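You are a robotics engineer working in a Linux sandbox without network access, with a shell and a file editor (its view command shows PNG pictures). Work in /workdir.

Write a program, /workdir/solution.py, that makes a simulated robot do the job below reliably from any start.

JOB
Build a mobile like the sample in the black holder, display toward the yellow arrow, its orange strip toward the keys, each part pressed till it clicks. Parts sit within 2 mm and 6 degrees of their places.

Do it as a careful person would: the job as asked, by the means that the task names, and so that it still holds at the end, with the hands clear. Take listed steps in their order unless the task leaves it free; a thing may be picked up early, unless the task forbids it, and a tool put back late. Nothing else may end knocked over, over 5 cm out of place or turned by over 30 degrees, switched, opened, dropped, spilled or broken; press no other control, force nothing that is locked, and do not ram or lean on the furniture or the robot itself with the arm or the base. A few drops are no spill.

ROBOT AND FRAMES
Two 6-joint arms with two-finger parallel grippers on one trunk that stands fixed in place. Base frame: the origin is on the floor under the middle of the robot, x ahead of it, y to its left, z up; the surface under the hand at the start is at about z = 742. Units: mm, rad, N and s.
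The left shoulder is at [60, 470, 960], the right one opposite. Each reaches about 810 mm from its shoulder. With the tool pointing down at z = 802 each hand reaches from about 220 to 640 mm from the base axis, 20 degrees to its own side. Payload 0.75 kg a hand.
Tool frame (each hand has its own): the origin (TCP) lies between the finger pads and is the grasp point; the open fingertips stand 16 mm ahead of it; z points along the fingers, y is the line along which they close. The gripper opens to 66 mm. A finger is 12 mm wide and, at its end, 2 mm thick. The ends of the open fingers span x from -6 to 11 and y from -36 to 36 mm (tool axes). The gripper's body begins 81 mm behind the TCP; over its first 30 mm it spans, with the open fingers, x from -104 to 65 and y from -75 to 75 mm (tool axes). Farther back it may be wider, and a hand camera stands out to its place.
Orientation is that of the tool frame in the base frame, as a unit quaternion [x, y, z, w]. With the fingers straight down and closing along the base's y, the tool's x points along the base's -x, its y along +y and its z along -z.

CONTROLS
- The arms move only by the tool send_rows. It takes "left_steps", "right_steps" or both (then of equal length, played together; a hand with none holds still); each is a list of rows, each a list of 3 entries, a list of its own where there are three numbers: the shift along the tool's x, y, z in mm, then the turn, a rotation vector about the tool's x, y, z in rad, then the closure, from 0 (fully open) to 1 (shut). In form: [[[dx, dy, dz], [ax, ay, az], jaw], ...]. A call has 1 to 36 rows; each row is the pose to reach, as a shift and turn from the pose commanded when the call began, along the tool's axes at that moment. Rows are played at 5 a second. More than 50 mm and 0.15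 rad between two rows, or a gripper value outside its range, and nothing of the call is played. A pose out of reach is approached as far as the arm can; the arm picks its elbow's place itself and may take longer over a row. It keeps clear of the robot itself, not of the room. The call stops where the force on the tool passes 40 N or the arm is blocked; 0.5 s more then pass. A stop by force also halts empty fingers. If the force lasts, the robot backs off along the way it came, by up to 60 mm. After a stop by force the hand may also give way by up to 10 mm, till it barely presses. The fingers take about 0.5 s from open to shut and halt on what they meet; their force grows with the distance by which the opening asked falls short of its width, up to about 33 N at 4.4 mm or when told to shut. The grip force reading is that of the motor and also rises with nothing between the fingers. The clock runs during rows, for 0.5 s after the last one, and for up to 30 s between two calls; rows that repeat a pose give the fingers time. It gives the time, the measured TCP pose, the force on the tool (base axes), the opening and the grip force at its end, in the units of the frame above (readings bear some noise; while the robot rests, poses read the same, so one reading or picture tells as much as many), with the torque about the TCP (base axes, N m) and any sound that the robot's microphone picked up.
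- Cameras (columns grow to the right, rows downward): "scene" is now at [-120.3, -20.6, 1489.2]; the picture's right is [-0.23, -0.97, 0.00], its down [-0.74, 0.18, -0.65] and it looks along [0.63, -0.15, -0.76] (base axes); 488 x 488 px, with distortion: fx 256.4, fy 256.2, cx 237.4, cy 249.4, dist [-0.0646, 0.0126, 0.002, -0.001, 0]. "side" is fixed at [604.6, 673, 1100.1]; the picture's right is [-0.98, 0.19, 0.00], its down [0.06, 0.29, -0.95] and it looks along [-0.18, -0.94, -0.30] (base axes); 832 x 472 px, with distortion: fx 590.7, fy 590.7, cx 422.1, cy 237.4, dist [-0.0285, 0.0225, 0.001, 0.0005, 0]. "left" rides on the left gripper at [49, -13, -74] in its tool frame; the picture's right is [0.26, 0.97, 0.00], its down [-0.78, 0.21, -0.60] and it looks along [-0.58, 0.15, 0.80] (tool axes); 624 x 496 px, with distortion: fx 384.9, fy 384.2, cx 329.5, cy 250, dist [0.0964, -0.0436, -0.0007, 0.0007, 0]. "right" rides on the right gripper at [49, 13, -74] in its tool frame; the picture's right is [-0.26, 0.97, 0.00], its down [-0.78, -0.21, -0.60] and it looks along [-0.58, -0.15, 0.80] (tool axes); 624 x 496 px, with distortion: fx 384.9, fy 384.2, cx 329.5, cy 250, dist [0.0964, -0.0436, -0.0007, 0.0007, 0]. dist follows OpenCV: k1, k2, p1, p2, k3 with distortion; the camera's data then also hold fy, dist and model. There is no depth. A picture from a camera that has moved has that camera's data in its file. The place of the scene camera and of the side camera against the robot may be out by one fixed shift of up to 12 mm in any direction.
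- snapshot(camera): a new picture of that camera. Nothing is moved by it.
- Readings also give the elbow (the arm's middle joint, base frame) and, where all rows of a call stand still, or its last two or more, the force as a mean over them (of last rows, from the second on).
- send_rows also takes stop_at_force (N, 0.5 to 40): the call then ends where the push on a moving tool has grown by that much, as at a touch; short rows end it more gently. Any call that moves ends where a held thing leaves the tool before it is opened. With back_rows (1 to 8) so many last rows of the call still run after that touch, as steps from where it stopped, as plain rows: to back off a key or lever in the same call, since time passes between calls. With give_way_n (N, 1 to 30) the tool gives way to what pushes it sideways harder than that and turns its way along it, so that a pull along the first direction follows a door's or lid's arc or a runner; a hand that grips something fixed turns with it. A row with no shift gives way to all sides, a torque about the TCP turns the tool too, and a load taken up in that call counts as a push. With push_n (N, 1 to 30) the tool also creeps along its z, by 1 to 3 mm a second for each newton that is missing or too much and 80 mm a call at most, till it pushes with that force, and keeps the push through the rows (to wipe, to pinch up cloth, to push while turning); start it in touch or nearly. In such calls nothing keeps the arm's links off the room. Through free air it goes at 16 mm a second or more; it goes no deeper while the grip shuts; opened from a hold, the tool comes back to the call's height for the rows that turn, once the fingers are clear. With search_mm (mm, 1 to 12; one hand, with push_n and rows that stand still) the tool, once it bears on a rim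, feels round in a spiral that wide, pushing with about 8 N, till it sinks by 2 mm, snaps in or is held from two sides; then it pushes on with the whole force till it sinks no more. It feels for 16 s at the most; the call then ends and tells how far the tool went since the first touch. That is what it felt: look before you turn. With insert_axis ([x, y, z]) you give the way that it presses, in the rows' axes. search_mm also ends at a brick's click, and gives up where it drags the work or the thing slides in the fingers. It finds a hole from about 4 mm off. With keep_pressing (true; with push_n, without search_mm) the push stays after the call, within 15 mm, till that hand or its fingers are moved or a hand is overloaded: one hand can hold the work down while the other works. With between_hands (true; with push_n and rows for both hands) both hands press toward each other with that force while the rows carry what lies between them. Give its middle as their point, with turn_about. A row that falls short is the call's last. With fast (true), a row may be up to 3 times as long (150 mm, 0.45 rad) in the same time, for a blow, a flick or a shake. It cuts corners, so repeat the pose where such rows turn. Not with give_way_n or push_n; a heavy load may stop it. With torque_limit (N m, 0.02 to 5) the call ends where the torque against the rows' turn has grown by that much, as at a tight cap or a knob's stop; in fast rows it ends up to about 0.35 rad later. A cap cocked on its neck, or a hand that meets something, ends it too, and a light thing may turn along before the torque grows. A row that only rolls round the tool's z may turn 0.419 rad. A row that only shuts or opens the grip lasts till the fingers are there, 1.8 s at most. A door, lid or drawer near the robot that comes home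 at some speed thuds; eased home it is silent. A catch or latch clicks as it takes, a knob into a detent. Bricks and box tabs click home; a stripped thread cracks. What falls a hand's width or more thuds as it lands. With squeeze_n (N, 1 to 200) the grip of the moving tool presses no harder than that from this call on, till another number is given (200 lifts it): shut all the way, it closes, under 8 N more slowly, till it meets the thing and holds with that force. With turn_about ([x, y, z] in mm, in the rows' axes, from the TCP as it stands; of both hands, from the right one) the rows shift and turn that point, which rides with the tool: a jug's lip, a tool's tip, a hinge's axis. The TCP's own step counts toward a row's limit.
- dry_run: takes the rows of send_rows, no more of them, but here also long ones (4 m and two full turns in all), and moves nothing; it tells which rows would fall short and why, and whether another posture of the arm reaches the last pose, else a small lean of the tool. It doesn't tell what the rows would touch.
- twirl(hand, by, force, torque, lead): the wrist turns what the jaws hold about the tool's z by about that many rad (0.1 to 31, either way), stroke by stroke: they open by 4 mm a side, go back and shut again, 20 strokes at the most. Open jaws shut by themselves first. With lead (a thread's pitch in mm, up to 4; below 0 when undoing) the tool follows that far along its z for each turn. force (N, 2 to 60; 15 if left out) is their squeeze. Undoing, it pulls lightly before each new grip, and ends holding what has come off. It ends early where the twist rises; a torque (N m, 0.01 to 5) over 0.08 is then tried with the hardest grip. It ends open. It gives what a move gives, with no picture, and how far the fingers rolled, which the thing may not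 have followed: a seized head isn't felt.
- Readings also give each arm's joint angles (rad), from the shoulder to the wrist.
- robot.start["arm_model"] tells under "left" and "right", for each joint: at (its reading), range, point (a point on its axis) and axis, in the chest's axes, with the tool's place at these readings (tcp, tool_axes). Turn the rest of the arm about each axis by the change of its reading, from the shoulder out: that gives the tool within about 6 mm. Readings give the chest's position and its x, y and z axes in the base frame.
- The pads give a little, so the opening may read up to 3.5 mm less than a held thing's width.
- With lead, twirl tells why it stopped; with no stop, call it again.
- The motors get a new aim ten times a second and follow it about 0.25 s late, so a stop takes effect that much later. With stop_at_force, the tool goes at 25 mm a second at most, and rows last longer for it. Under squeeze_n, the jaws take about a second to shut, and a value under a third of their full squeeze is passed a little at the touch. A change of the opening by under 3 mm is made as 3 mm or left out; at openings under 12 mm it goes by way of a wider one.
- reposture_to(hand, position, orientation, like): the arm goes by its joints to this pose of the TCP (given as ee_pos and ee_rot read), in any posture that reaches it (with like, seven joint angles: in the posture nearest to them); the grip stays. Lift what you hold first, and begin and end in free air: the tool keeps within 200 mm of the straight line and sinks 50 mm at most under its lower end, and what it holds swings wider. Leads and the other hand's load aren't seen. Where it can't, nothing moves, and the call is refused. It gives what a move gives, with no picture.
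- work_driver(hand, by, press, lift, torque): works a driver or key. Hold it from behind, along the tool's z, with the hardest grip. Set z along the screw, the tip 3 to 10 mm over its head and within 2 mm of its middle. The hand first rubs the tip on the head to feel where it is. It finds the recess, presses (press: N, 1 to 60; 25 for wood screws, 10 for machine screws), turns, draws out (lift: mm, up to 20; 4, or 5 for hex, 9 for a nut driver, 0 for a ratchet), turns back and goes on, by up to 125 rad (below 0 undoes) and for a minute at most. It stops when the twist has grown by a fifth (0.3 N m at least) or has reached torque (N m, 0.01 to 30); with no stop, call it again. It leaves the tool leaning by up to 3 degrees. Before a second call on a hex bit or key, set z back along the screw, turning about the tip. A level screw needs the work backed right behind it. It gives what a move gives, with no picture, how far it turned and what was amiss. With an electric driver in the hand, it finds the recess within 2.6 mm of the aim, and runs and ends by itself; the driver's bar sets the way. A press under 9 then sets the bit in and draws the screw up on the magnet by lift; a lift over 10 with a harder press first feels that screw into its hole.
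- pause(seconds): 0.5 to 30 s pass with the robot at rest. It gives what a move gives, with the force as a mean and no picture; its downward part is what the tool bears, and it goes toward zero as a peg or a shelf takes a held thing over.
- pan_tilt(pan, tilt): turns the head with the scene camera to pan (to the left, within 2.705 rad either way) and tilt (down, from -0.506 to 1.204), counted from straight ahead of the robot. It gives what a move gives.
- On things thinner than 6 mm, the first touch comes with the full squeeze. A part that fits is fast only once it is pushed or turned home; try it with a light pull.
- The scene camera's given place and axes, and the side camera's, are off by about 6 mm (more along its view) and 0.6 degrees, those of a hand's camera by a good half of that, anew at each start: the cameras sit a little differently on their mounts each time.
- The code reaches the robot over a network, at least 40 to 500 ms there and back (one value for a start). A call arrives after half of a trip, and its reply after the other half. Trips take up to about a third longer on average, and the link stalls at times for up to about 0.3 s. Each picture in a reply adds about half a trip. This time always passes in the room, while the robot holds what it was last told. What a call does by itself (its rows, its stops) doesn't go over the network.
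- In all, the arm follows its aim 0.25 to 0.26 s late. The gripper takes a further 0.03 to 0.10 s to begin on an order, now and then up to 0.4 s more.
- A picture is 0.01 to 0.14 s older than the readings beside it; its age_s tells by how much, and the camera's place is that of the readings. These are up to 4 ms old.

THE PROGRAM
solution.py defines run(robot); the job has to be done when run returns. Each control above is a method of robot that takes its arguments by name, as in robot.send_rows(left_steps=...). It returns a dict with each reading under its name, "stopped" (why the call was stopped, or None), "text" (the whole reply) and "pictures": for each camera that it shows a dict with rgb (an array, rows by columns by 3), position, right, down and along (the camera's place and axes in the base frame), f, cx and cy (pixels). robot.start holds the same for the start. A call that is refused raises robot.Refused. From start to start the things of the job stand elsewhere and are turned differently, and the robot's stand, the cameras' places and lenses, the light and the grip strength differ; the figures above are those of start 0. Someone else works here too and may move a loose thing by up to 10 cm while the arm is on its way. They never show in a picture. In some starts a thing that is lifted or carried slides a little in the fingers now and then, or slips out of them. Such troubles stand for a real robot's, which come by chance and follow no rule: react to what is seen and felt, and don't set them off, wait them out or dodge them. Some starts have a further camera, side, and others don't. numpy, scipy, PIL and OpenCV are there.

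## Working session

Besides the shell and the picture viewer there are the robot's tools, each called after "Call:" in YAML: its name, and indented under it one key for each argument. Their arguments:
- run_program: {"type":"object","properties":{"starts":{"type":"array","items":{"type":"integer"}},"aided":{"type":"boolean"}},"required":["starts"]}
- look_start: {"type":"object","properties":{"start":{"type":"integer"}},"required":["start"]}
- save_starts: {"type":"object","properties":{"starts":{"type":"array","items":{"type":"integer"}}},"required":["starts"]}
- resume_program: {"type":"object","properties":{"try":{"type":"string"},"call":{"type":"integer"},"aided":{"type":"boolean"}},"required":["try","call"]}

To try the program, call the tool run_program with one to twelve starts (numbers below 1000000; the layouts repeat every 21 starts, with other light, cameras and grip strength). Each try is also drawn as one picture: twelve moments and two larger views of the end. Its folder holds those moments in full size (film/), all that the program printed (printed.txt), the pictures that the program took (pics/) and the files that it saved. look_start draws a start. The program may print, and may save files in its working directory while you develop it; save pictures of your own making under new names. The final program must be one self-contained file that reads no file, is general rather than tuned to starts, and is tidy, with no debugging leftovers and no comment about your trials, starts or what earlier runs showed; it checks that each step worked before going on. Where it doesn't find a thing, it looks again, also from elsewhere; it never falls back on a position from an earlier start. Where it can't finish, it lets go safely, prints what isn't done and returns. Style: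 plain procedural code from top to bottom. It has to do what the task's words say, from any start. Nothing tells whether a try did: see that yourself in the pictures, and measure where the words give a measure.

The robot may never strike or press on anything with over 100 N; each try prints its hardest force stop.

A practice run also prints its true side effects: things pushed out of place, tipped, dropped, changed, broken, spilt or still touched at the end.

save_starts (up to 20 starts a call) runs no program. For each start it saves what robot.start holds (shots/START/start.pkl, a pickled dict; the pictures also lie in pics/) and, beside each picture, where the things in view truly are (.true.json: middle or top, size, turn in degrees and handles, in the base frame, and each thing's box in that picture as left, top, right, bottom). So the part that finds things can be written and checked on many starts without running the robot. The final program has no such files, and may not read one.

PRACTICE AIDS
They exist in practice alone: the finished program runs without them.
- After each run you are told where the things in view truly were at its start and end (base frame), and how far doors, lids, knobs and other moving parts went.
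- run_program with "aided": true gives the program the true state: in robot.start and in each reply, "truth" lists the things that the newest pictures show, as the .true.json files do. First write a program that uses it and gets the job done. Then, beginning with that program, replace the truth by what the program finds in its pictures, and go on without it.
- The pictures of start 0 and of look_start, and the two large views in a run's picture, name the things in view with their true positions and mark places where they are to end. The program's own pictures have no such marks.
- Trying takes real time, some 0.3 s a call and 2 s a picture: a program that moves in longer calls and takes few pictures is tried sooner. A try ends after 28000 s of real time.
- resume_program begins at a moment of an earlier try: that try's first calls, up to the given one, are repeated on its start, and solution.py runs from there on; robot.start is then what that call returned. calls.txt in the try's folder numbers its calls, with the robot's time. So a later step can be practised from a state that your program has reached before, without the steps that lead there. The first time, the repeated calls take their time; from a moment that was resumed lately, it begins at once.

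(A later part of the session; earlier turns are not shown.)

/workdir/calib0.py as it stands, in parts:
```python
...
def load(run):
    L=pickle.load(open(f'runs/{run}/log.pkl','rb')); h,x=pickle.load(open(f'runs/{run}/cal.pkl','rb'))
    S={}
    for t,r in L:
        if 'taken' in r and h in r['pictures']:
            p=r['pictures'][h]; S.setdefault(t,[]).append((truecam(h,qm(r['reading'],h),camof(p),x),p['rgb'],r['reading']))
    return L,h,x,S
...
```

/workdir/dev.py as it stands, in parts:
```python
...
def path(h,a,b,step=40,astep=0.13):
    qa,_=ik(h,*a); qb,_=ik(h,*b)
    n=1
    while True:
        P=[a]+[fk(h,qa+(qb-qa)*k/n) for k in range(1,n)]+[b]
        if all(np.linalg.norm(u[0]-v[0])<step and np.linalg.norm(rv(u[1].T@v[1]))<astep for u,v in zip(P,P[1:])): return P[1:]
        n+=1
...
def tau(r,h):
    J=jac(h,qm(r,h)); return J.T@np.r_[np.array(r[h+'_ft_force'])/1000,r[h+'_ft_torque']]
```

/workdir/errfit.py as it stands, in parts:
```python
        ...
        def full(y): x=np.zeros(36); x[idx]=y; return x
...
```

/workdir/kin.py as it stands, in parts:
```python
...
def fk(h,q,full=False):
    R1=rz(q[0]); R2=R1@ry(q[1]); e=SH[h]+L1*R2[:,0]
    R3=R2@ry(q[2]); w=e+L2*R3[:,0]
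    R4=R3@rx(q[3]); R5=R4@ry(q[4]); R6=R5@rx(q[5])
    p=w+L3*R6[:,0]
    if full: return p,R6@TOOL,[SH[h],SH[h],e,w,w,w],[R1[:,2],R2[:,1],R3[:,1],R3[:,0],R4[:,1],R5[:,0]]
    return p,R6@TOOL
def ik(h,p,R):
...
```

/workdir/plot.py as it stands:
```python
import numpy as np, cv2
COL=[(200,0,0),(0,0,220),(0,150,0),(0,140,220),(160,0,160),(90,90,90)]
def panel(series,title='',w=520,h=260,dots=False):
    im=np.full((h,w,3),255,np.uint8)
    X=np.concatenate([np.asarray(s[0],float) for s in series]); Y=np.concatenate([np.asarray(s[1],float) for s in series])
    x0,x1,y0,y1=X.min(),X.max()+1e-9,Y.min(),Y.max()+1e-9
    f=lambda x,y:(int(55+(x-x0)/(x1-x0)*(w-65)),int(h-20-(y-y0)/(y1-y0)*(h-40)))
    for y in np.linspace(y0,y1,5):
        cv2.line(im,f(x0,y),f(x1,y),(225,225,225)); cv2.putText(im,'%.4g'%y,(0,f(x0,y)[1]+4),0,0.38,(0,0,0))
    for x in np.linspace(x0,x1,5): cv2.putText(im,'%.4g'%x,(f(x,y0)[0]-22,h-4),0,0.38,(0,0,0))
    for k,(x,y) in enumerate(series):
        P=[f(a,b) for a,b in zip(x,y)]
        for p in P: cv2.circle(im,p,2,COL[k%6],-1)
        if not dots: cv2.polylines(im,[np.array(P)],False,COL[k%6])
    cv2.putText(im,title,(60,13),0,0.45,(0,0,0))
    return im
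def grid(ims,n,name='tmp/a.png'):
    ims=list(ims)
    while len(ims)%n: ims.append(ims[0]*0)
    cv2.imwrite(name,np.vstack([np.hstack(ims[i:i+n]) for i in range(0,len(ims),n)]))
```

```bash
mkdir -p /workdir/src && cd /workdir && cat > src/a_base.py <<'E'
"""Build a mobile in its holder: body, display, keycaps and cover, each pressed till it clicks.

Poses are 4x4 matrices in mm. The arms' readings are off by fixed joint offsets, so every picture
of a part also goes into a running calibration of the arm that took it.
"""
import base64
from types import SimpleNamespace as Record

import cv2
import numpy as np
from scipy.spatial.transform import Rotation

# ---------------------------------------------------------------- geometry

X, Y, Z = np.eye(3)


def frame(shift=(0, 0, 0), turn=(0, 0, 0)):
    """Pose (or stack of poses) from a shift and a rotation vector."""
    shift, turn = np.broadcast_arrays(np.array(shift, float), np.array(turn, float))
    pose = np.zeros(shift.shape[:-1] + (4, 4))
    pose[..., :3, :3] = Rotation.from_rotvec(turn.copy()).as_matrix()
    pose[..., :3, 3] = shift
    pose[..., 3, 3] = 1
    return pose


def step_of(pose):
    """The six numbers that frame() turns into this pose."""
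    return np.concatenate([pose[..., :3, 3], Rotation.from_matrix(pose[..., :3, :3]).as_rotvec()], -1)


def step_between(start, end):
    return step_of(np.linalg.inv(start) @ end)


def moved(pose, points):
    return np.asarray(points, float) @ pose[:3, :3].T + pose[:3, 3]


def yaw_of(pose):
    return np.arctan2(pose[1, 0], pose[0, 0])


def distance(one, other):
    return np.linalg.norm(one[:3, 3] - other[:3, 3])


# ---------------------------------------------------------------- the robot

SHOULDER = {"left": (60, 470, 960), "right": (60, -470, 960)}
UPPER_ARM, FOREARM, HAND = 305.85, 300.0, 199.75
JOINTS = ((Z, 0), (Y, 0), (Y, UPPER_ARM), (X, FOREARM), (Y, 0), (X, 0))
FLANGE = frame((HAND, 0, 0), Y * np.pi / 2)
OPEN = 66.0
TIP = np.array([3.3, 0, 16])
FINGER_HULLS = (
    [(-3, 0, 16), (9, 0, 16), (9, 2, 16), (-3, 2, 16), (-14, 0, -55), (-14, 25, -55), (23, 0, -40), (22, 23, -38)],
    [(29, 0, -47), (29, 27, -47), (33, 0, -56), (33, 27, -56), (25, 30, -68), (25, 0, -68), (-14, 0, -55),
     (-14, 30, -55)],
)


def forward(hand, joints):
    """Tool pose (or stack of poses) at these joint angles."""
    pose = frame(SHOULDER[hand])
    for index, (axis, length) in enumerate(JOINTS):
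        pose = pose @ frame(X * length, joints[..., index, None] * axis)
    return pose @ FLANGE


def inverse(hand, pose):
    """Joint angles for a tool pose, elbow up; out of reach the elbow comes out straight."""
    wrist = pose[:3, 3] - HAND * pose[:3, 2] - SHOULDER[hand]
    bend = np.arccos(np.clip((wrist @ wrist - UPPER_ARM ** 2 - FOREARM ** 2) / (2 * UPPER_ARM * FOREARM), -1, 1))
    waist = np.arctan2(wrist[1], wrist[0])
    lift = (-np.arctan2(wrist[2], np.hypot(wrist[0], wrist[1]))
            - np.arctan2(FOREARM * np.sin(bend), UPPER_ARM + FOREARM * np.cos(bend)))
    rest = (frame(turn=Z * waist) @ frame(turn=Y * (lift + bend))).T @ pose @ np.linalg.inv(FLANGE)
    return np.array([waist, lift, bend, np.arctan2(rest[1, 0], -rest[2, 0]),
                     np.arccos(np.clip(rest[0, 0], -1, 1)), np.arctan2(rest[0, 1], rest[0, 2])])


def read_pose(reading, hand):
    return frame(reading[hand + "_ee_pos"], Rotation.from_quat(reading[hand + "_ee_rot"]).as_rotvec())


def camera_pose(picture):
    axes = np.array([picture["right"], picture["down"], picture["along"]], float).T
    return frame(picture["position"], Rotation.from_matrix(axes).as_rotvec())


def new_arm(start, hand):
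    """State of one arm. Its errors: six joint offsets, then the camera's shift and turn on its mount."""
    pose = read_pose(start, hand)
    return Record(hand=hand, errors=np.zeros(12), mount=np.linalg.inv(pose) @ camera_pose(start["pictures"][hand]),
                  command=pose, joints=inverse(hand, pose), width=start[hand + "_width"], jaw=0.0)


def true_mount(arm):
    return arm.mount @ frame(arm.errors[6:9], arm.errors[9:])


def true_tool(arm, joints):
    return forward(arm.hand, joints + arm.errors[:6])


def true_camera(view):
    return true_tool(view.arm, view.joints) @ true_mount(view.arm)


E
cat > src/b_models.py <<'E'
# ---------------------------------------------------------------- the things

MAT_Z = 742.0
MAT, PLATE, BOARD, METAL, BLACK = (50, 125, 135), (55, 60, 68), (60, 115, 75), (200, 205, 210), (30, 32, 36)
ORANGE, YELLOW, RED, SCREEN = (225, 115, 40), (235, 210, 35), (190, 90, 100), (140, 165, 150)
BOARD_Z = 7.4
CAP_SIZE = np.array([15.0, 11.4, 6.6])
KEYPAD = ("call", None, "end", "1", "2", "3", "4", "5", "6", "7", "8", "9", "*", "0", "#")
KEY_PLACES = {key: (16.6 * (index % 3 - 1), -13.0 * (index // 3), BOARD_Z) for index, key in enumerate(KEYPAD) if key}


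def rounded(x, y, width, length, radius=0.0):
    """Corners of a rounded rectangle, anticlockwise."""
    return [(x + side * (width / 2 - radius) + radius * np.cos(angle),
             y + end * (length / 2 - radius) + radius * np.sin(angle))
            for quarter, (side, end) in enumerate(((1, 1), (-1, 1), (-1, -1), (1, -1)))
            for angle in np.linspace(quarter, quarter + 1, 9) * np.pi / 2]


def outline(corners, z, inside, outside, spacing=2.0):
    """Samples along a closed outline. Each row: point, tangent, colour step from outside to inside."""
    corners = np.array(list(corners) + [corners[0]], float)
    way = np.r_[0, np.cumsum(np.linalg.norm(np.diff(corners, axis=0), axis=1))]
    count = int(way[-1] / spacing)
    stops = (np.arange(count) + 0.5) * way[-1] / count
    here, ahead = (np.c_[np.interp(stops + lead, way, corners[:, 0]), np.interp(stops + lead, way, corners[:, 1]),
                         np.full(count, z)] for lead in (0, 0.01))
    colour = np.subtract(inside, outside)
    return np.c_[here, (ahead - here) * 100, np.tile(colour / np.linalg.norm(colour), (count, 1))]


EDGES = {
    "holder": np.vstack([outline(rounded(0, 0, 92, 172, 6), 8, PLATE, MAT, 4),
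                         outline([(-10, 73), (10, 73), (0, 83.5)], 8.3, YELLOW, PLATE, 1)]
                        + [outline(rounded(x, y, 7, 7, 3.5), 8.5, METAL, PLATE) for x in (-40, 40) for y in (-80, 80)]),
    "body": np.vstack([outline(rounded(0, 16.45, 24, 4, 0.8), BOARD_Z + 0.3, ORANGE, BOARD),
                       outline(rounded(0, 61, 16, 5, 1), BOARD_Z, YELLOW, BOARD, 1.5),
                       outline(rounded(0, 0, 7, 5, 1.5), 14, BLACK, METAL)]
                      + [outline(rounded(x, y, 6.4, 6.4, 3.2), z, METAL, BOARD) for x, y, z in KEY_PLACES.values()]),
    "display": np.vstack([outline(rounded(0, 2.2, 41.5, 31.5, 1.2), 4, SCREEN, BLACK, 1.5),
                          outline(rounded(0, -17.2, 24.5, 4.5, 0.8), 4, ORANGE, BLACK, 1)]),
    "cover": np.vstack([outline(rounded(0, 0, 58, 132, 6), 5, RED, (50, 80, 85), 3),
                        outline(rounded(0, -26.25, 51, 66.5), 5, (50, 80, 85), RED, 3),
                        outline(rounded(0, 36, 41, 31), 5, (50, 80, 85), RED)]),
}


E
cat > src/c_vision.py <<'E'
# ---------------------------------------------------------------- pictures

def new_view(arm, picture):
    """A hand camera's picture with the arm's joint angles and a mask of what the fingers leave free."""
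    view = Record(arm=arm, rgb=cv2.GaussianBlur(picture["rgb"].astype(np.float32), (0, 0), 0.6),
                  joints=inverse(arm.hand, camera_pose(picture) @ np.linalg.inv(arm.mount)),
                  focus=np.array([picture["f"], picture.get("fy", picture["f"])]),
                  centre=np.array([picture["cx"], picture["cy"]]), lens=picture.get("dist", np.zeros(5)))
    view.free = np.zeros(view.rgb.shape[:2], np.uint8)
    view.free[5:-5, 5:-5] = 1
    for side in (-1, 1):
        for hull in FINGER_HULLS:
            corners = (np.array(hull) + Y * arm.width / 2) * (1, side, 1)
            pixels = project(view, moved(np.linalg.inv(true_mount(arm)), corners))
            cv2.fillConvexPoly(view.free, cv2.convexHull(pixels.astype(np.int32)), 0)
    view.free = cv2.erode(view.free, np.ones((5, 5), np.uint8))
    return view


def project(view, points):
    """Pixels of points given in the camera's frame."""
    flat = points[..., :2] / np.maximum(points[..., 2:], 1)
    x, y = flat[..., 0], flat[..., 1]
    k1, k2, p1, p2, k3 = view.lens
    r2 = np.minimum(x * x + y * y, 1.5)
    radial = 1 + r2 * (k1 + r2 * (k2 + r2 * k3))
    bent = np.stack([x * (radial + 2 * p1 * y + 2 * p2 * x) + p2 * r2,
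                     y * (radial + 2 * p2 * x + 2 * p1 * y) + p1 * r2], -1)
    return bent * view.focus + view.centre


def sample(image, pixels):
    pixels = np.atleast_3d(pixels).astype(np.float32) if pixels.ndim == 3 else pixels[None].astype(np.float32)
    return cv2.remap(image, pixels, None, cv2.INTER_LINEAR)


def flat_picture(view, plane, size, scale):
    """The plane as seen from above, x along the columns and y along the rows, and its mask."""
    x, y = np.meshgrid(*[(np.arange(count) - (count - 1) / 2) / scale for count in size])
    pixels = project(view, moved(np.linalg.inv(true_camera(view)) @ plane, np.dstack([x, y, 0 * x])))
    return sample(view.rgb, pixels), sample(view.free, pixels) > 0


def pixel_slopes(view, pose, points, normals):
    """Pixels of the points, and how they move along the normals with the six steps of the pose."""
    pixels = project(view, moved(pose, points))
    nudges = np.array([1e-2] * 3 + [1e-4] * 3)
    slopes = [((project(view, moved(pose @ frame(nudge[:3], nudge[3:]), points)) - pixels) * normals).sum(1)
              for nudge in np.diag(nudges)]
    return pixels, np.array(slopes).T / nudges


def fit_edges(view, edges, guess, play, reaches=(4, 2, 1, 1)):
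    """Fit a model to the picture's edges, starting from a pose in the camera's frame.

    play is how far each of the pose's six steps is expected to differ from the guess. The result
    holds the pose, the share of the visible edges that agree, and their evidence as linear equations.
    """
    pose = guess
    for reach in reaches:
        pixels = project(view, moved(pose, edges[:, :3]))
        used = sample(view.free, pixels)[0] > 0
        if used.sum() < 20:
            return None
        points, tangents, colours = np.split(edges[used], 3, axis=1)
        pixels = pixels[used]
        along = project(view, moved(pose, points + 0.1 * tangents)) - pixels
        along /= np.linalg.norm(along, axis=1, keepdims=True)
        inward = along[:, ::-1] * (1, -1)
        span = max(3, int(reach * view.focus[0] / np.linalg.norm(pose[:3, 3])))
        offsets = np.arange(-span - 1, span + 2)
        lines = pixels[:, None] + offsets[:, None] * inward[:, None]
        profile = sum(sample(view.rgb, lines + aside * along[:, None]) for aside in (-1, 0, 1)) / 3
        rise = np.gradient((profile * colours[:, None]).sum(2), axis=1)
        best = 1 + np.argmax((rise * np.exp(-0.5 * (offsets / span) ** 2))[:, 1:-1], axis=1)
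        before, peak, after = (rise[np.arange(len(best)), best + side] for side in (-1, 0, 1))
        sharp = (peak > 4) & (peak >= before) & (peak >= after)
        shift = offsets[best] + 0.5 * (after - before) / np.maximum(2 * peak - before - after, 1e-3)
        target = pixels + (shift * sharp)[:, None] * inward
        for tolerance in np.geomspace(span / 2, span / 5, 4):
            pixels, slopes = pixel_slopes(view, pose, points, inward)
            miss = ((target - pixels) * inward).sum(1)
            weight = sharp / (1 + (miss / tolerance) ** 2)
            evidence = np.c_[slopes, miss] * weight[:, None]
            system = np.vstack([evidence, np.c_[np.eye(6), step_between(pose, guess)] / np.array(play)[:, None]])
            step = np.linalg.lstsq(system[:, :6], system[:, 6], rcond=None)[0]
            fitted, pose = pose, pose @ frame(step[:3], step[3:])
    agree = sharp & (abs(miss) < 1.2)
    return Record(pose=fitted, evidence=evidence, share=agree.mean(), seen=agree.sum() / len(edges),
                  miss=miss, used=used, agree=agree)


def search_edges(view, edges, centre, size, scale=0.5):
    """Best place and turn of a model lying level in a square about the centre, as (score, pose)."""
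    height = np.median(edges[:, 2])
    count = cv2.getOptimalDFTSize(int(size * scale))
    rgb, free = flat_picture(view, frame(centre + Z * height), (2 * count, 2 * count), 2 * scale)
    free = cv2.resize(cv2.erode(free.astype(np.float32), np.ones((5, 5))), (count, count)) > 0.9
    rgb = cv2.GaussianBlur(cv2.resize(rgb, (count, count), interpolation=cv2.INTER_AREA), (0, 0), 0.7)
    slope = np.gradient(rgb, axis=1) + 1j * np.gradient(rgb, axis=0)
    slope *= free[..., None] / (np.linalg.norm(slope, axis=2, keepdims=True) + 6)
    spectrum = np.fft.fft2(slope.astype(np.complex64), axes=(0, 1))
    best = (-1, None)
    for yaw in np.radians(np.arange(0, 360, 5)):
        places = (edges[:, 0] + 1j * edges[:, 1]) * np.exp(1j * yaw) * scale
        inward = (edges[:, 3] + 1j * edges[:, 4]) * np.exp(1j * yaw) * 1j
        pattern = np.zeros((count, count, 3), np.complex64)
        np.add.at(pattern, (np.round(places.imag).astype(int), np.round(places.real).astype(int)),
                  inward[:, None] * edges[:, 6:])
        scores = np.fft.ifft2((spectrum * np.fft.fft2(pattern, axes=(0, 1)).conj()).sum(2)).real / len(edges)
        row, column = np.unravel_index(scores.argmax(), scores.shape)
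        if scores[row, column] > best[0]:
            place = centre + np.r_[(np.array([column, row]) - (count - 1) / 2) / scale, 0]
            best = (scores[row, column], frame(place, Z * yaw))
    return best


E
cat > build.py <<'E'
import glob
def source(): return ''.join(open(f).read() for f in sorted(glob.glob('/workdir/src/*.py'))).rstrip()+'\n'
if __name__=='__main__': open('/workdir/sol.py','w').write(source())
E
cat > dbg.py <<'E'
import build; open('/workdir/sol.py','w').write(build.source())
from sol import *
import sol, pickle, time, sys
from plot import grid, panel
np.set_printoptions(precision=2,suppress=True,linewidth=170)
def draw(im,view,edges,pose,col=(255,0,255),k=1):
    for u in project(view,moved(pose,edges[:,:3])): cv2.circle(im,tuple(np.round((u+.5)*k-.5).astype(int).tolist()),0 if k==1 else 1,col,-1)
def base(view):
    im=(np.clip(view.rgb/255,0,1)**0.75*255).astype(np.uint8)
    c,_=cv2.findContours(view.free,cv2.RETR_LIST,cv2.CHAIN_APPROX_SIMPLE); cv2.drawContours(im,c,-1,(255,128,0))
    return im
E
cat > t4.py <<'E'
from dbg import *
ims=[]
for s in map(int,sys.argv[1:]):
    r=pickle.load(open(f'shots/{s}/start.pkl','rb'))
    arm=new_arm(r,'left'); v=new_view(arm,r['pictures']['left']); im=base(v)
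    C=true_camera(v); c=C[:3,3]+C[:3,2]*(742-C[2,3])/C[2,2]
    for k,z in (('holder',0),('body',0),('display',11),('cover',0)):
        t=time.time(); out=[]
        for dz in (-25,0,25):
            sc,T=search_edges(v,EDGES[k],c*[1,1,0]+[-60,0,742+z+dz],500)
            f=fit_edges(v,EDGES[k],np.linalg.inv(C)@T,[10,10,20,.1,.1,.1],(8,4,2,1,1))
            if f: out.append((f.seen,f.share,sc,dz,f))
        if not out: continue
        seen,share,sc,dz,f=max(out,key=lambda o:o[0])
        print(s,k,'%.2f %.2f %.2f'%(sc,seen,share),dz,step_of(C@f.pose),'%.1fs'%(time.time()-t))
        draw(im,v,EDGES[k],f.pose)
    ims.append(im[...,::-1])
grid(ims,2)
E
python t4.py 0 1 5 12
```

```text
0 holder 0.36 0.72 0.87 25 [447.9  -30.85 739.57  -0.1    0.03  -1.54] 6.0s
0 body 0.77 1.00 1.00 -25 [402.93 143.64 733.47  -0.08   0.07  -0.86] 5.9s
0 display 0.52 0.98 0.98 -25 [587.64  95.28 725.12  -0.1    0.06  -1.26] 5.5s
0 cover 0.33 0.47 0.47 25 [613.73  -5.14 780.78  -0.07   0.01  -1.53] 5.7s
1 holder 0.27 0.43 0.43 25 [671.97 199.76 763.25  -0.07  -0.01   1.85] 5.5s
1 body 0.33 0.43 0.43 -25 [624.69 138.06 723.72   0.02   0.01   1.7 ] 6.0s
1 display 0.43 0.67 0.67 25 [592.83 173.47 776.19   0.1   -0.01  -0.81] 6.0s
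1 cover 0.22 0.38 0.38 25 [640.04 161.18 764.78   0.02  -0.04   1.82] 5.9s
5 holder 0.33 0.37 0.53 0 [479.76 -27.71 744.79   0.     0.     1.57] 5.3s
5 body 0.52 1.00 1.00 25 [423.4  102.47 740.72   0.     0.    -1.38] 5.6s
5 display 0.57 0.99 0.99 25 [632.08  69.71 756.14  -0.01   0.01  -1.52] 4.9s
5 cover 0.43 0.66 0.88 0 [445.11 245.   743.49  -0.     0.    -1.03] 4.9s
12 holder 0.25 0.36 0.36 0 [418.98 143.45 733.17   0.1    0.03   3.12] 5.1s
12 body 0.79 1.00 1.00 0 [391.94  88.6  741.25   0.02   0.01  -1.6 ] 6.0s
12 display 0.68 0.97 0.97 0 [591.79 100.77 750.62   0.02   0.    -1.62] 6.1s
12 cover 0.55 0.95 0.95 0 [436.69 194.92 746.39   0.02   0.01  -1.42] 5.9s
```

View /workdir/tmp/a.png

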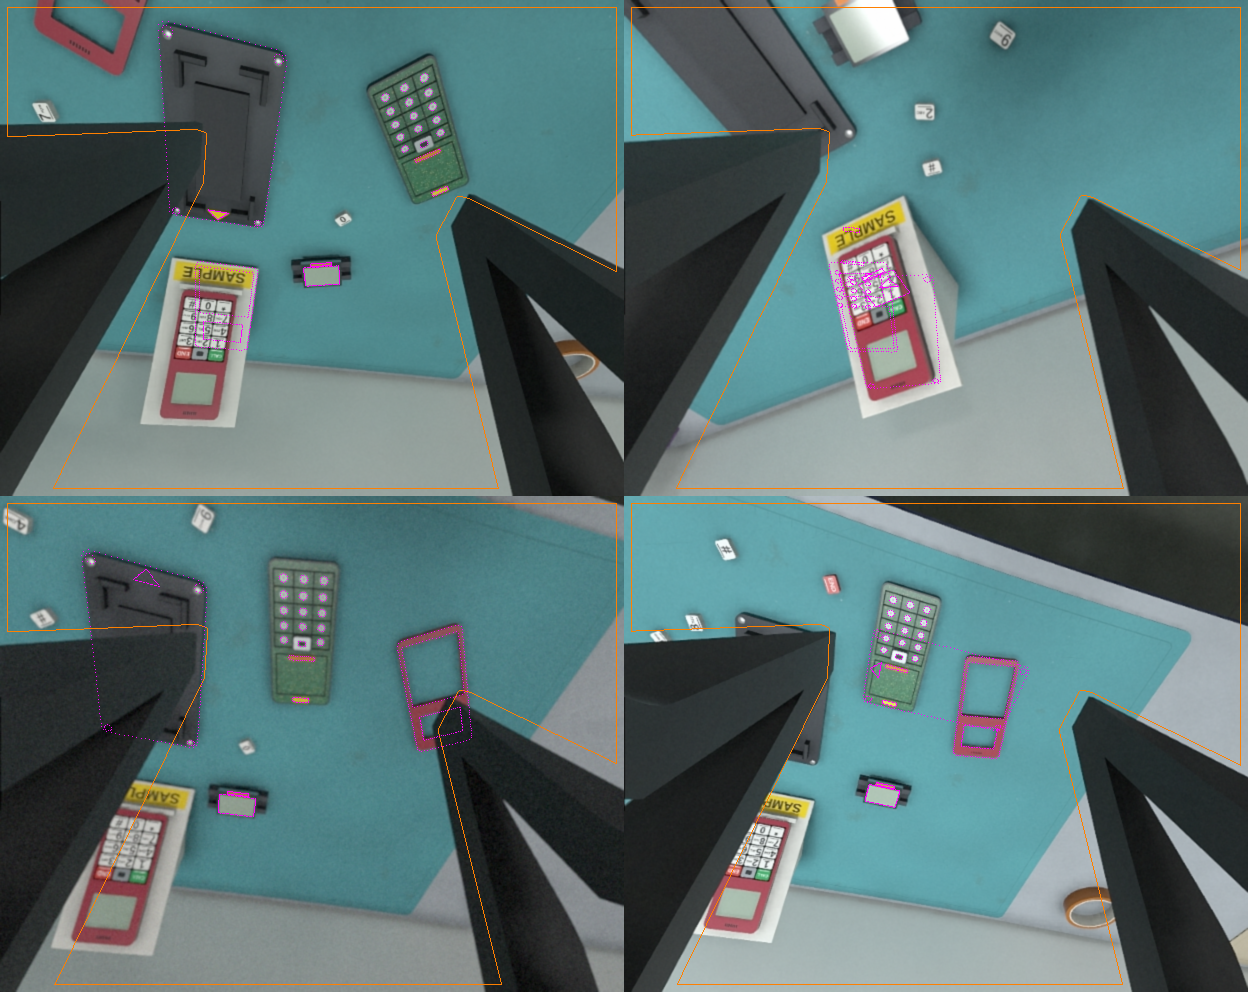

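```bash
cd /workdir && cat > t5.py <<'E'
from dev import *
from plot import *
np.set_printoptions(precision=3,suppress=True,linewidth=170)
ims=[[] for j in range(6)]
for run,h in (('009_start10','left'),('009_start13','right'),('006_start0','left'),('006_start13','right')):
    L=pickle.load(open(f'runs/{run}/log.pkl','rb'))
    D=[]
    for t,r in L:
        if 'left_ee_pos' in r and h in r['cmd'] and not r.get('stopped'):
            q,d=ik(h,*pose(r,h)); qc,dc=ik(h,*r['cmd'][h])
            if dc>600 or q[4]<0.3: continue
            D.append(np.r_[qc-q,tau(r,h),q])
    D=np.array(D); D=D[(abs(D[:,:6])<0.08).all(1)]
    e,T,q=D[:,:6],D[:,6:12],D[:,12:]
    G=[]
    for qq in q:
        p,R,O,A=fk(h,qq,True)
        G.append([[np.cross(x-O[j],[0,0,-9.81e-3])@A[j] for x in ((O[1]+O[2])/2 if j<2 else O[j],(O[2]+O[3])/2 if j<3 else O[j],O[3],O[3]+R[:,2]*100)] for j in range(6)])
    G=np.array(G)
    print(run,len(D))
    for j in range(6):
        A=np.c_[T[:,j],np.ones(len(T))]
        if j in(1,2): A=np.c_[A,G[:,j,0] if j==1 else G[:,j,1],G[:,j,2],G[:,j,3]-G[:,j,2]]
        if j in(3,4): A=np.c_[A,G[:,j,3]]
        c=np.linalg.lstsq(A,e[:,j]*1000,rcond=None)[0]
        print('  ',j,c,'res',(A@c-e[:,j]*1000).std().round(2),'tau sd',T[:,j].std().round(3))
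        ims[j].append((T[:,j],e[:,j]*1000))
grid([panel(s,f'joint {j}: mrad vs Nm',400,260,True) for j,s in enumerate(ims)],3)
E
python t5.py
```

```text
009_start10 173
   0 [-1.377 -0.515] res 3.0 tau sd 0.334
   1 [ -5.773   8.541  31.451 -12.974  -5.168] res 11.22 tau sd 0.887
   2 [-5.59  18.438 -4.341 -8.683 -8.281] res 6.83 tau sd 1.226
   3 [-0.802 -0.29  -9.362] res 4.34 tau sd 0.119
   4 [ 0.501  0.792 -2.536] res 5.46 tau sd 0.957
   5 [-87.616   0.114] res 4.95 tau sd 0.05
009_start13 141
   0 [-1.317  0.16 ] res 4.15 tau sd 0.399
   1 [ -9.577 -15.224  -8.442   1.404 -12.82 ] res 10.98 tau sd 0.826
   2 [-4.862  2.063 -1.608 -3.215  3.581] res 6.89 tau sd 1.24
   3 [  4.509   0.847 -12.918] res 4.02 tau sd 0.131
   4 [  0.458  -1.206 -11.506] res 5.04 tau sd 0.888
   5 [-109.169   -0.853] res 4.82 tau sd 0.056
006_start0 113
   0 [-1.391  0.285] res 2.81 tau sd 0.315
   1 [   9.108 -214.729 -112.75    65.739   79.371] res 9.16 tau sd 0.805
   2 [-4.622 -7.147 -0.141 -0.281  2.667] res 10.16 tau sd 1.684
   3 [  0.797  -0.097 -16.152] res 3.58 tau sd 0.122
   4 [ 1.247 -0.758 -4.68 ] res 6.82 tau sd 1.477
   5 [-102.839    2.388] res 3.56 tau sd 0.045
006_start13 113
   0 [-3.38 -0.6 ] res 3.22 tau sd 0.277
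   1 [   3.709 -102.655  -21.584   24.806   49.527] res 10.02 tau sd 0.723
   2 [ -4.803 -23.559   2.76    5.519  22.078] res 6.33 tau sd 1.541
   3 [ -1.365   2.533 -16.229] res 3.44 tau sd 0.119
   4 [  1.648  -1.131 -16.649] res 4.15 tau sd 1.14
   5 [-93.469   0.846] res 3.4 tau sd 0.046
```

View /workdir/tmp/a.png

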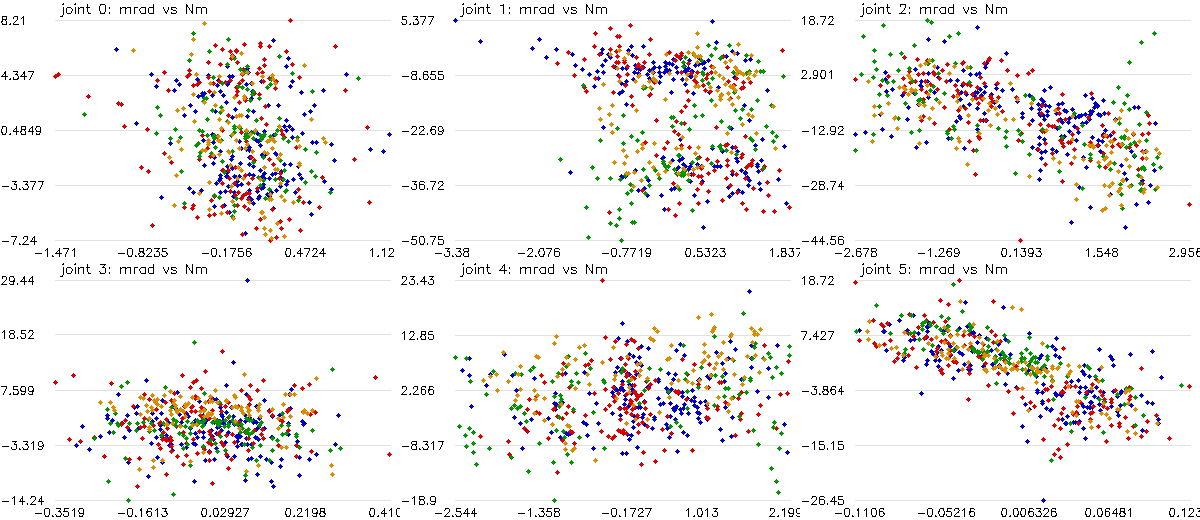

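```bash
cd /workdir && python - <<'E'
import re
s=open('src/c_vision.py').read()
old=s[s.index('def sample('):s.index('def flat_picture')]
s=s.replace(old,'''def sample(image, pixels):
    return cv2.remap(image, pixels.astype(np.float32), None, cv2.INTER_LINEAR)


def in_sight(view, points):
    """Which points, given in the camera's frame, fall on a free part of the picture."""
    ahead = points[:, 2] > 0.6 * np.linalg.norm(points, axis=1)
    return ahead & (sample(view.free, project(view, points)[None])[0] > 0)


''')
s=s.replace('''        pixels = project(view, moved(pose, edges[:, :3]))
        used = sample(view.free, pixels)[0] > 0
''','''        used = in_sight(view, moved(pose, edges[:, :3]))
''').replace('''        pixels = pixels[used]
''','''        pixels = project(view, moved(pose, points))
''')
old=s[s.index('def search_edges'):]
s=s.replace(old,'''def search_edges(view, edges, centre, size, scale=0.4):
    """Likeliest pose of a model that lies level somewhere in a square about the centre."""
    count = cv2.getOptimalDFTSize(int(size * scale))
    rgb, free = flat_picture(view, frame(centre + Z * np.median(edges[:, 2])), (3 * count, 3 * count), 3 * scale)
    free = cv2.erode(cv2.resize(free.astype(np.float32), (count, count), interpolation=cv2.INTER_AREA), None) > 0.9
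    rgb = cv2.GaussianBlur(cv2.resize(rgb, (count, count), interpolation=cv2.INTER_AREA), (0, 0), 0.6).transpose(2, 0, 1)
    slope = np.gradient(rgb, axis=2) + 1j * np.gradient(rgb, axis=1)
    spectrum = fft.fft2((slope * free / (np.linalg.norm(slope, axis=0) + 8)).astype(np.complex64))
    best_score, best_pose = -1, None
    for yaw in np.radians(np.arange(0, 360, 6)):
        places = (edges[:, 0] + 1j * edges[:, 1]) * np.exp(1j * yaw) * scale
        inward = (edges[:, 3] + 1j * edges[:, 4]) * np.exp(1j * yaw) * 1j
        pattern = np.zeros((3, count, count), np.complex64)
        np.add.at(pattern, (slice(None), np.round(places.imag).astype(int), np.round(places.real).astype(int)),
                  inward * edges[:, 6:].T)
        scores = fft.ifft2((spectrum * fft.fft2(pattern).conj()).sum(0)).real
        row, column = np.unravel_index(scores.argmax(), scores.shape)
        if scores[row, column] > best_score:
            best_score = scores[row, column]
            best_pose = frame(centre + np.r_[(np.array([column, row]) - (count - 1) / 2) / scale, 0], Z * yaw)
    return best_pose


''')
open('src/c_vision.py','w').write(s)
s=open('src/a_base.py').read()
s=s.replace("from scipy.spatial","from scipy import fft\nfrom scipy.spatial")
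open('src/a_base.py','w').write(s)
E
cat > src/d_map.py <<'E'
# ---------------------------------------------------------------- map and calibration

ERROR_SPREAD = np.array([0.06] * 6 + [5.0] * 3 + [0.008] * 3)


def new_place(job, pose, height_play=0.15):
    """A spot where a thing lies level: x, y, z and yaw, all refined by the calibration."""
    place = Record(index=len(job.places), numbers=np.r_[pose[:3, 3], yaw_of(pose)],
                   height=pose[2, 3] - job.mat_z, height_play=height_play)
    job.places.append(place)
    return place


def pose_of(place):
    return frame(place.numbers[:3], Z * place.numbers[3])


def new_sighting(view, fit, place):
    """Six weighted equations for the pose in which a picture shows a place (or, with none, the fingers)."""
    ray = np.linalg.inv(fit.pose)[:3, 3]
    noise = np.diag([0.08 + 0.0006 * np.linalg.norm(ray)] * 3 + [0.005, 0.005, 0.002])
    noise = np.c_[noise, np.r_[0.002 * ray, 0, 0, 0]]
    equations = np.linalg.qr(fit.evidence / 0.4, mode="r")[:6]
    spread = equations[:, :6] @ noise
    equations = np.linalg.solve(np.linalg.cholesky(np.eye(6) + spread @ spread.T), equations)
    return Record(arm=view.arm, joints=view.joints, pose=fit.pose, equations=equations, place=place, misfit=0.0)


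def misfits(arm, sightings, errors, numbers):
    tools = forward(arm.hand, np.array([one.joints for one in sightings]) + errors[:6])
    things = frame(numbers[:, :3], numbers[:, 3:] * Z)
    things = np.array([things[one.place.index] if one.place else tool for one, tool in zip(sightings, tools)])
    cameras = tools @ arm.mount @ frame(errors[6:9], errors[9:])
    steps = step_between(cameras @ np.array([one.pose for one in sightings]), things)
    equations = np.array([one.equations for one in sightings])
    return (equations[..., :6] @ steps[..., None])[..., 0] - equations[..., 6]


def calibrate(job, rounds=3):
    """Adjust the arms' errors, the mat's height and all places to all sightings so far."""
    arms = list(job.arms.values())
    first_place = 12 * len(arms) + 1
    total = first_place + 4 * len(job.places)
    for _ in range(rounds):
        numbers = np.array([place.numbers for place in job.places] + [np.zeros(4)])
        known = np.zeros((first_place + len(job.places), total + 1))
        spread = np.r_[np.tile(ERROR_SPREAD, len(arms)), 1.5]
        known[:first_place, :first_place] = np.diag(1 / spread)
        known[:first_place, -1] = np.r_[np.concatenate([arm.errors for arm in arms]), job.mat_z - MAT_Z] / spread
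        for place in job.places:
            known[first_place + place.index, [first_place - 1, first_place + 4 * place.index + 2, -1]] = (
                np.array([-1, 1, place.numbers[2] - job.mat_z - place.height]) / place.height_play)
        blocks = [known]
        for order, arm in enumerate(arms):
            sightings = [one for one in job.sightings if one.arm is arm]
            if not sightings:
                continue
            now = misfits(arm, sightings, arm.errors, numbers)
            slopes = np.stack([misfits(arm, sightings, arm.errors + nudge[:12], numbers + nudge[12:]) - now
                               for nudge in np.eye(16) * 1e-5], -1) / 1e-5
            for one, miss, slope in zip(sightings, now, slopes):
                one.misfit = np.linalg.norm(miss)
                block = np.zeros((6, total + 1))
                block[:, 12 * order:12 * order + 12], block[:, -1] = slope[:, :12], miss
                if one.place:
                    block[:, first_place + 4 * one.place.index + np.arange(4)] = slope[:, 12:]
                blocks.append(block / np.hypot(1, one.misfit / 4))
        system = np.vstack(blocks)
        normal = system.T @ system
        step = -np.linalg.solve(normal[:-1, :-1] + 1e-6 * np.eye(total), normal[:-1, -1])
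        for order, arm in enumerate(arms):
            arm.errors = arm.errors + step[12 * order:12 * order + 12]
        job.mat_z += step[first_place - 1]
        for place, change in zip(job.places, step[first_place:].reshape(-1, 4)):
            place.numbers = place.numbers + change


E
cat > src/e_motion.py <<'E'
# ---------------------------------------------------------------- motion

FRICTION = np.array([3.5, 11, 10, 4.5, 3.5, 7.5]) / 1000
JOINT_RANGE = np.array([(-2.5, 2.5), (-1.75, 0.9), (0.42, 2.6), (-1.5, 1.5), (0.3, 2.1), (-2.92, 2.92)])


class Trouble(Exception):
    """A step did not work out; the text says which."""


def sag(joints):
    """How far the joints come to rest below their command under the arm's weight."""
    upper, fore = np.cos(joints[1]), np.cos(joints[1] + joints[2])
    return np.array([0, 15 * upper + 9.2 * fore, 12.9 * fore, 0, 0, 0]) / 1000


def take_reading(job, reply):
    job.reply = reply
    for arm in job.arms.values():
        arm.joints, arm.width = inverse(arm.hand, read_pose(reply, arm.hand)), reply[arm.hand + "_width"]


def anchor(job, arm):
    """Give the arm an absolute command, so that later rows count from a known pose."""
    arm.command = forward(arm.hand, arm.joints - sag(arm.joints))
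    take_reading(job, job.robot.reposture_to(hand=arm.hand, position=arm.command[:3, 3].tolist(),
                                             orientation=Rotation.from_matrix(arm.command[:3, :3]).as_quat().tolist()))


def play(job, arm, waypoints, pace=40.0, rest=0, **options):
    """Command the joints through these waypoints, at most pace mm a row."""
    poses, joints = [arm.command], inverse(arm.hand, arm.command)
    for waypoint in waypoints:
        for count in range(1, 200):
            leg = forward(arm.hand, np.linspace(joints, waypoint, count + 1))
            steps = step_between(leg[:-1], leg[1:])
            if (np.linalg.norm(steps[:, :3], axis=1) < pace).all() and (np.linalg.norm(steps[:, 3:], axis=1) < 0.14).all():
                break
        poses.extend(leg[1:])
        joints = waypoint
    poses = poses[1:] + poses[-1:] * rest
    for first in range(0, len(poses), 20):
        chunk = np.array(poses[first:first + 20])
        rows = [[step[:3].tolist(), step[3:].tolist(), arm.jaw] for step in step_between(arm.command, chunk)]
        take_reading(job, job.robot.send_rows(**{arm.hand + "_steps": rows}, **options))
        arm.command = chunk[-1]
        if job.reply["stopped"]:
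            arm.command = read_pose(job.reply, arm.hand)
            raise Trouble(f"the {arm.hand} arm was stopped: {job.reply['stopped']}")


def tool_pose(point, heading, lean, held=TIP):
    """Tool pose that puts its point held at the given point, camera side toward the heading.

    With lean above 0 the fingers point toward the heading, and the camera looks more from above.
    """
    turn = frame(point, Z * heading) @ frame(turn=Y * -lean) @ frame(turn=X * np.pi)
    return turn @ frame(-np.asarray(held))


def joints_for(arm, pose):
    """The joint readings at which the tool truly has this pose."""
    return inverse(arm.hand, pose) - arm.errors[:6]


def within_range(joints):
    return ((joints > JOINT_RANGE[:, 0]) & (joints < JOINT_RANGE[:, 1])).all()


def tool_now(arm):
    return true_tool(arm, arm.joints)


def drive(job, arm, waypoints, **options):
    """Go through joint readings, allowing for sag and friction."""
    arm.way = np.sign(waypoints[-1] - (waypoints[-2] if len(waypoints) > 1 else arm.joints))
    commands = [joints - sag(joints) + np.sign(joints - before) * FRICTION
                for before, joints in zip([arm.joints] + list(waypoints), waypoints)]
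    play(job, arm, commands, **options)


def look(job, arm):
    return new_view(arm, job.robot.snapshot(camera=arm.hand)["pictures"][arm.hand])


E
cat > harness.py <<'E'
# dev only: logs every call of the program
import pickle, time, cv2, numpy as np
class Spy:
    def __init__(s,robot): s._r=robot; s.start=robot.start; s.Refused=robot.Refused; s.log=[('start',{},robot.start,'')]; s.tag=''; s.t0=time.time()
    def __getattr__(s,n):
        f=getattr(s._r,n)
        def call(**k):
            r=f(**k); s.log.append((n,k,r,s.tag)); return r
        return call
    def note(s,n,x): s.log.append((n,{},x,s.tag))
    def save(s):
        pickle.dump(s.log,open('log.pkl','wb')); print('calls',len(s.log),'real %.0fs cpu %.0fs'%(time.time()-s.t0,time.process_time()))
E
cat > solution.py <<'E'
import sys
sys.path.insert(0,'/workdir')
from sol import *
from harness import Spy
np.set_printoptions(precision=2,suppress=True,linewidth=170)
RAY=np.array([0.0,-0.28,1]); RAY/=np.linalg.norm(RAY)
def plan(arm,point,dist,rng,zmin):
    best=None
    for k in range(400):
        held=moved(true_mount(arm),RAY*dist)
        T=tool_pose(point,rng.uniform(-np.pi,np.pi),np.radians(rng.uniform(-10,35)),held)
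        q=joints_for(arm,T)
        if within_range(q) and T[2,3]>zmin and T[0,3]>250 and T[0,3]<620: return q
def run(robot):
    robot=Spy(robot); rng=np.random.default_rng(int(robot.start['left_ee_pos'][0]*10))
    job=Record(robot=robot,arms={h:new_arm(robot.start,h) for h in ('left','right')},places=[],sightings=[],mat_z=MAT_Z)
    try:
        turned=[t for t in robot.start['truth'] if t['name']=='keypad phone body'] 
        for arm in job.arms.values(): anchor(job,arm)
        park=lambda arm:drive(job,arm,[joints_for(arm,tool_pose((330,400 if arm.hand=='left' else -400,1000),np.pi,0))])
        park(job.arms['right'])
        for arm in job.arms.values():
            s=1 if arm.hand=='left' else -1
            V=[(plan(arm,(450+rng.normal(0,25),rng.normal(0,30),750),rng.uniform(260,330),rng,925),'holder') for k in range(7)]
            V=sorted([v for v in V if v[0] is not None],key=lambda v:v[0][5])
            U=[(plan(arm,(x,s*y,745),rng.uniform(280,330),rng,935),'survey') for x,y in ((260,130),(280,300),(450,330),(430,150),(620,130),(620,280),(300,0))]
            U=sorted([v for v in U if v[0] is not None],key=lambda v:-v[0][5])
            for q,tag in V+U:
                robot.tag=tag
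                P=list(np.linspace(arm.joints,q,5)[1:])
                for p in P[:-1]:
                    while forward(arm.hand,p)[2,3]<940: p[1]-=0.01
                drive(job,arm,P,rest=2); robot.note('goal',(arm.hand,q,arm.command,arm.way,arm.joints)); look(job,arm)
            park(arm)
    finally: robot.save()
E
python build.py && python -c "import solution" && df -h /workdir | tail -1
```

```text
/dev/vda        252G  2.0G   80G   3% /
```

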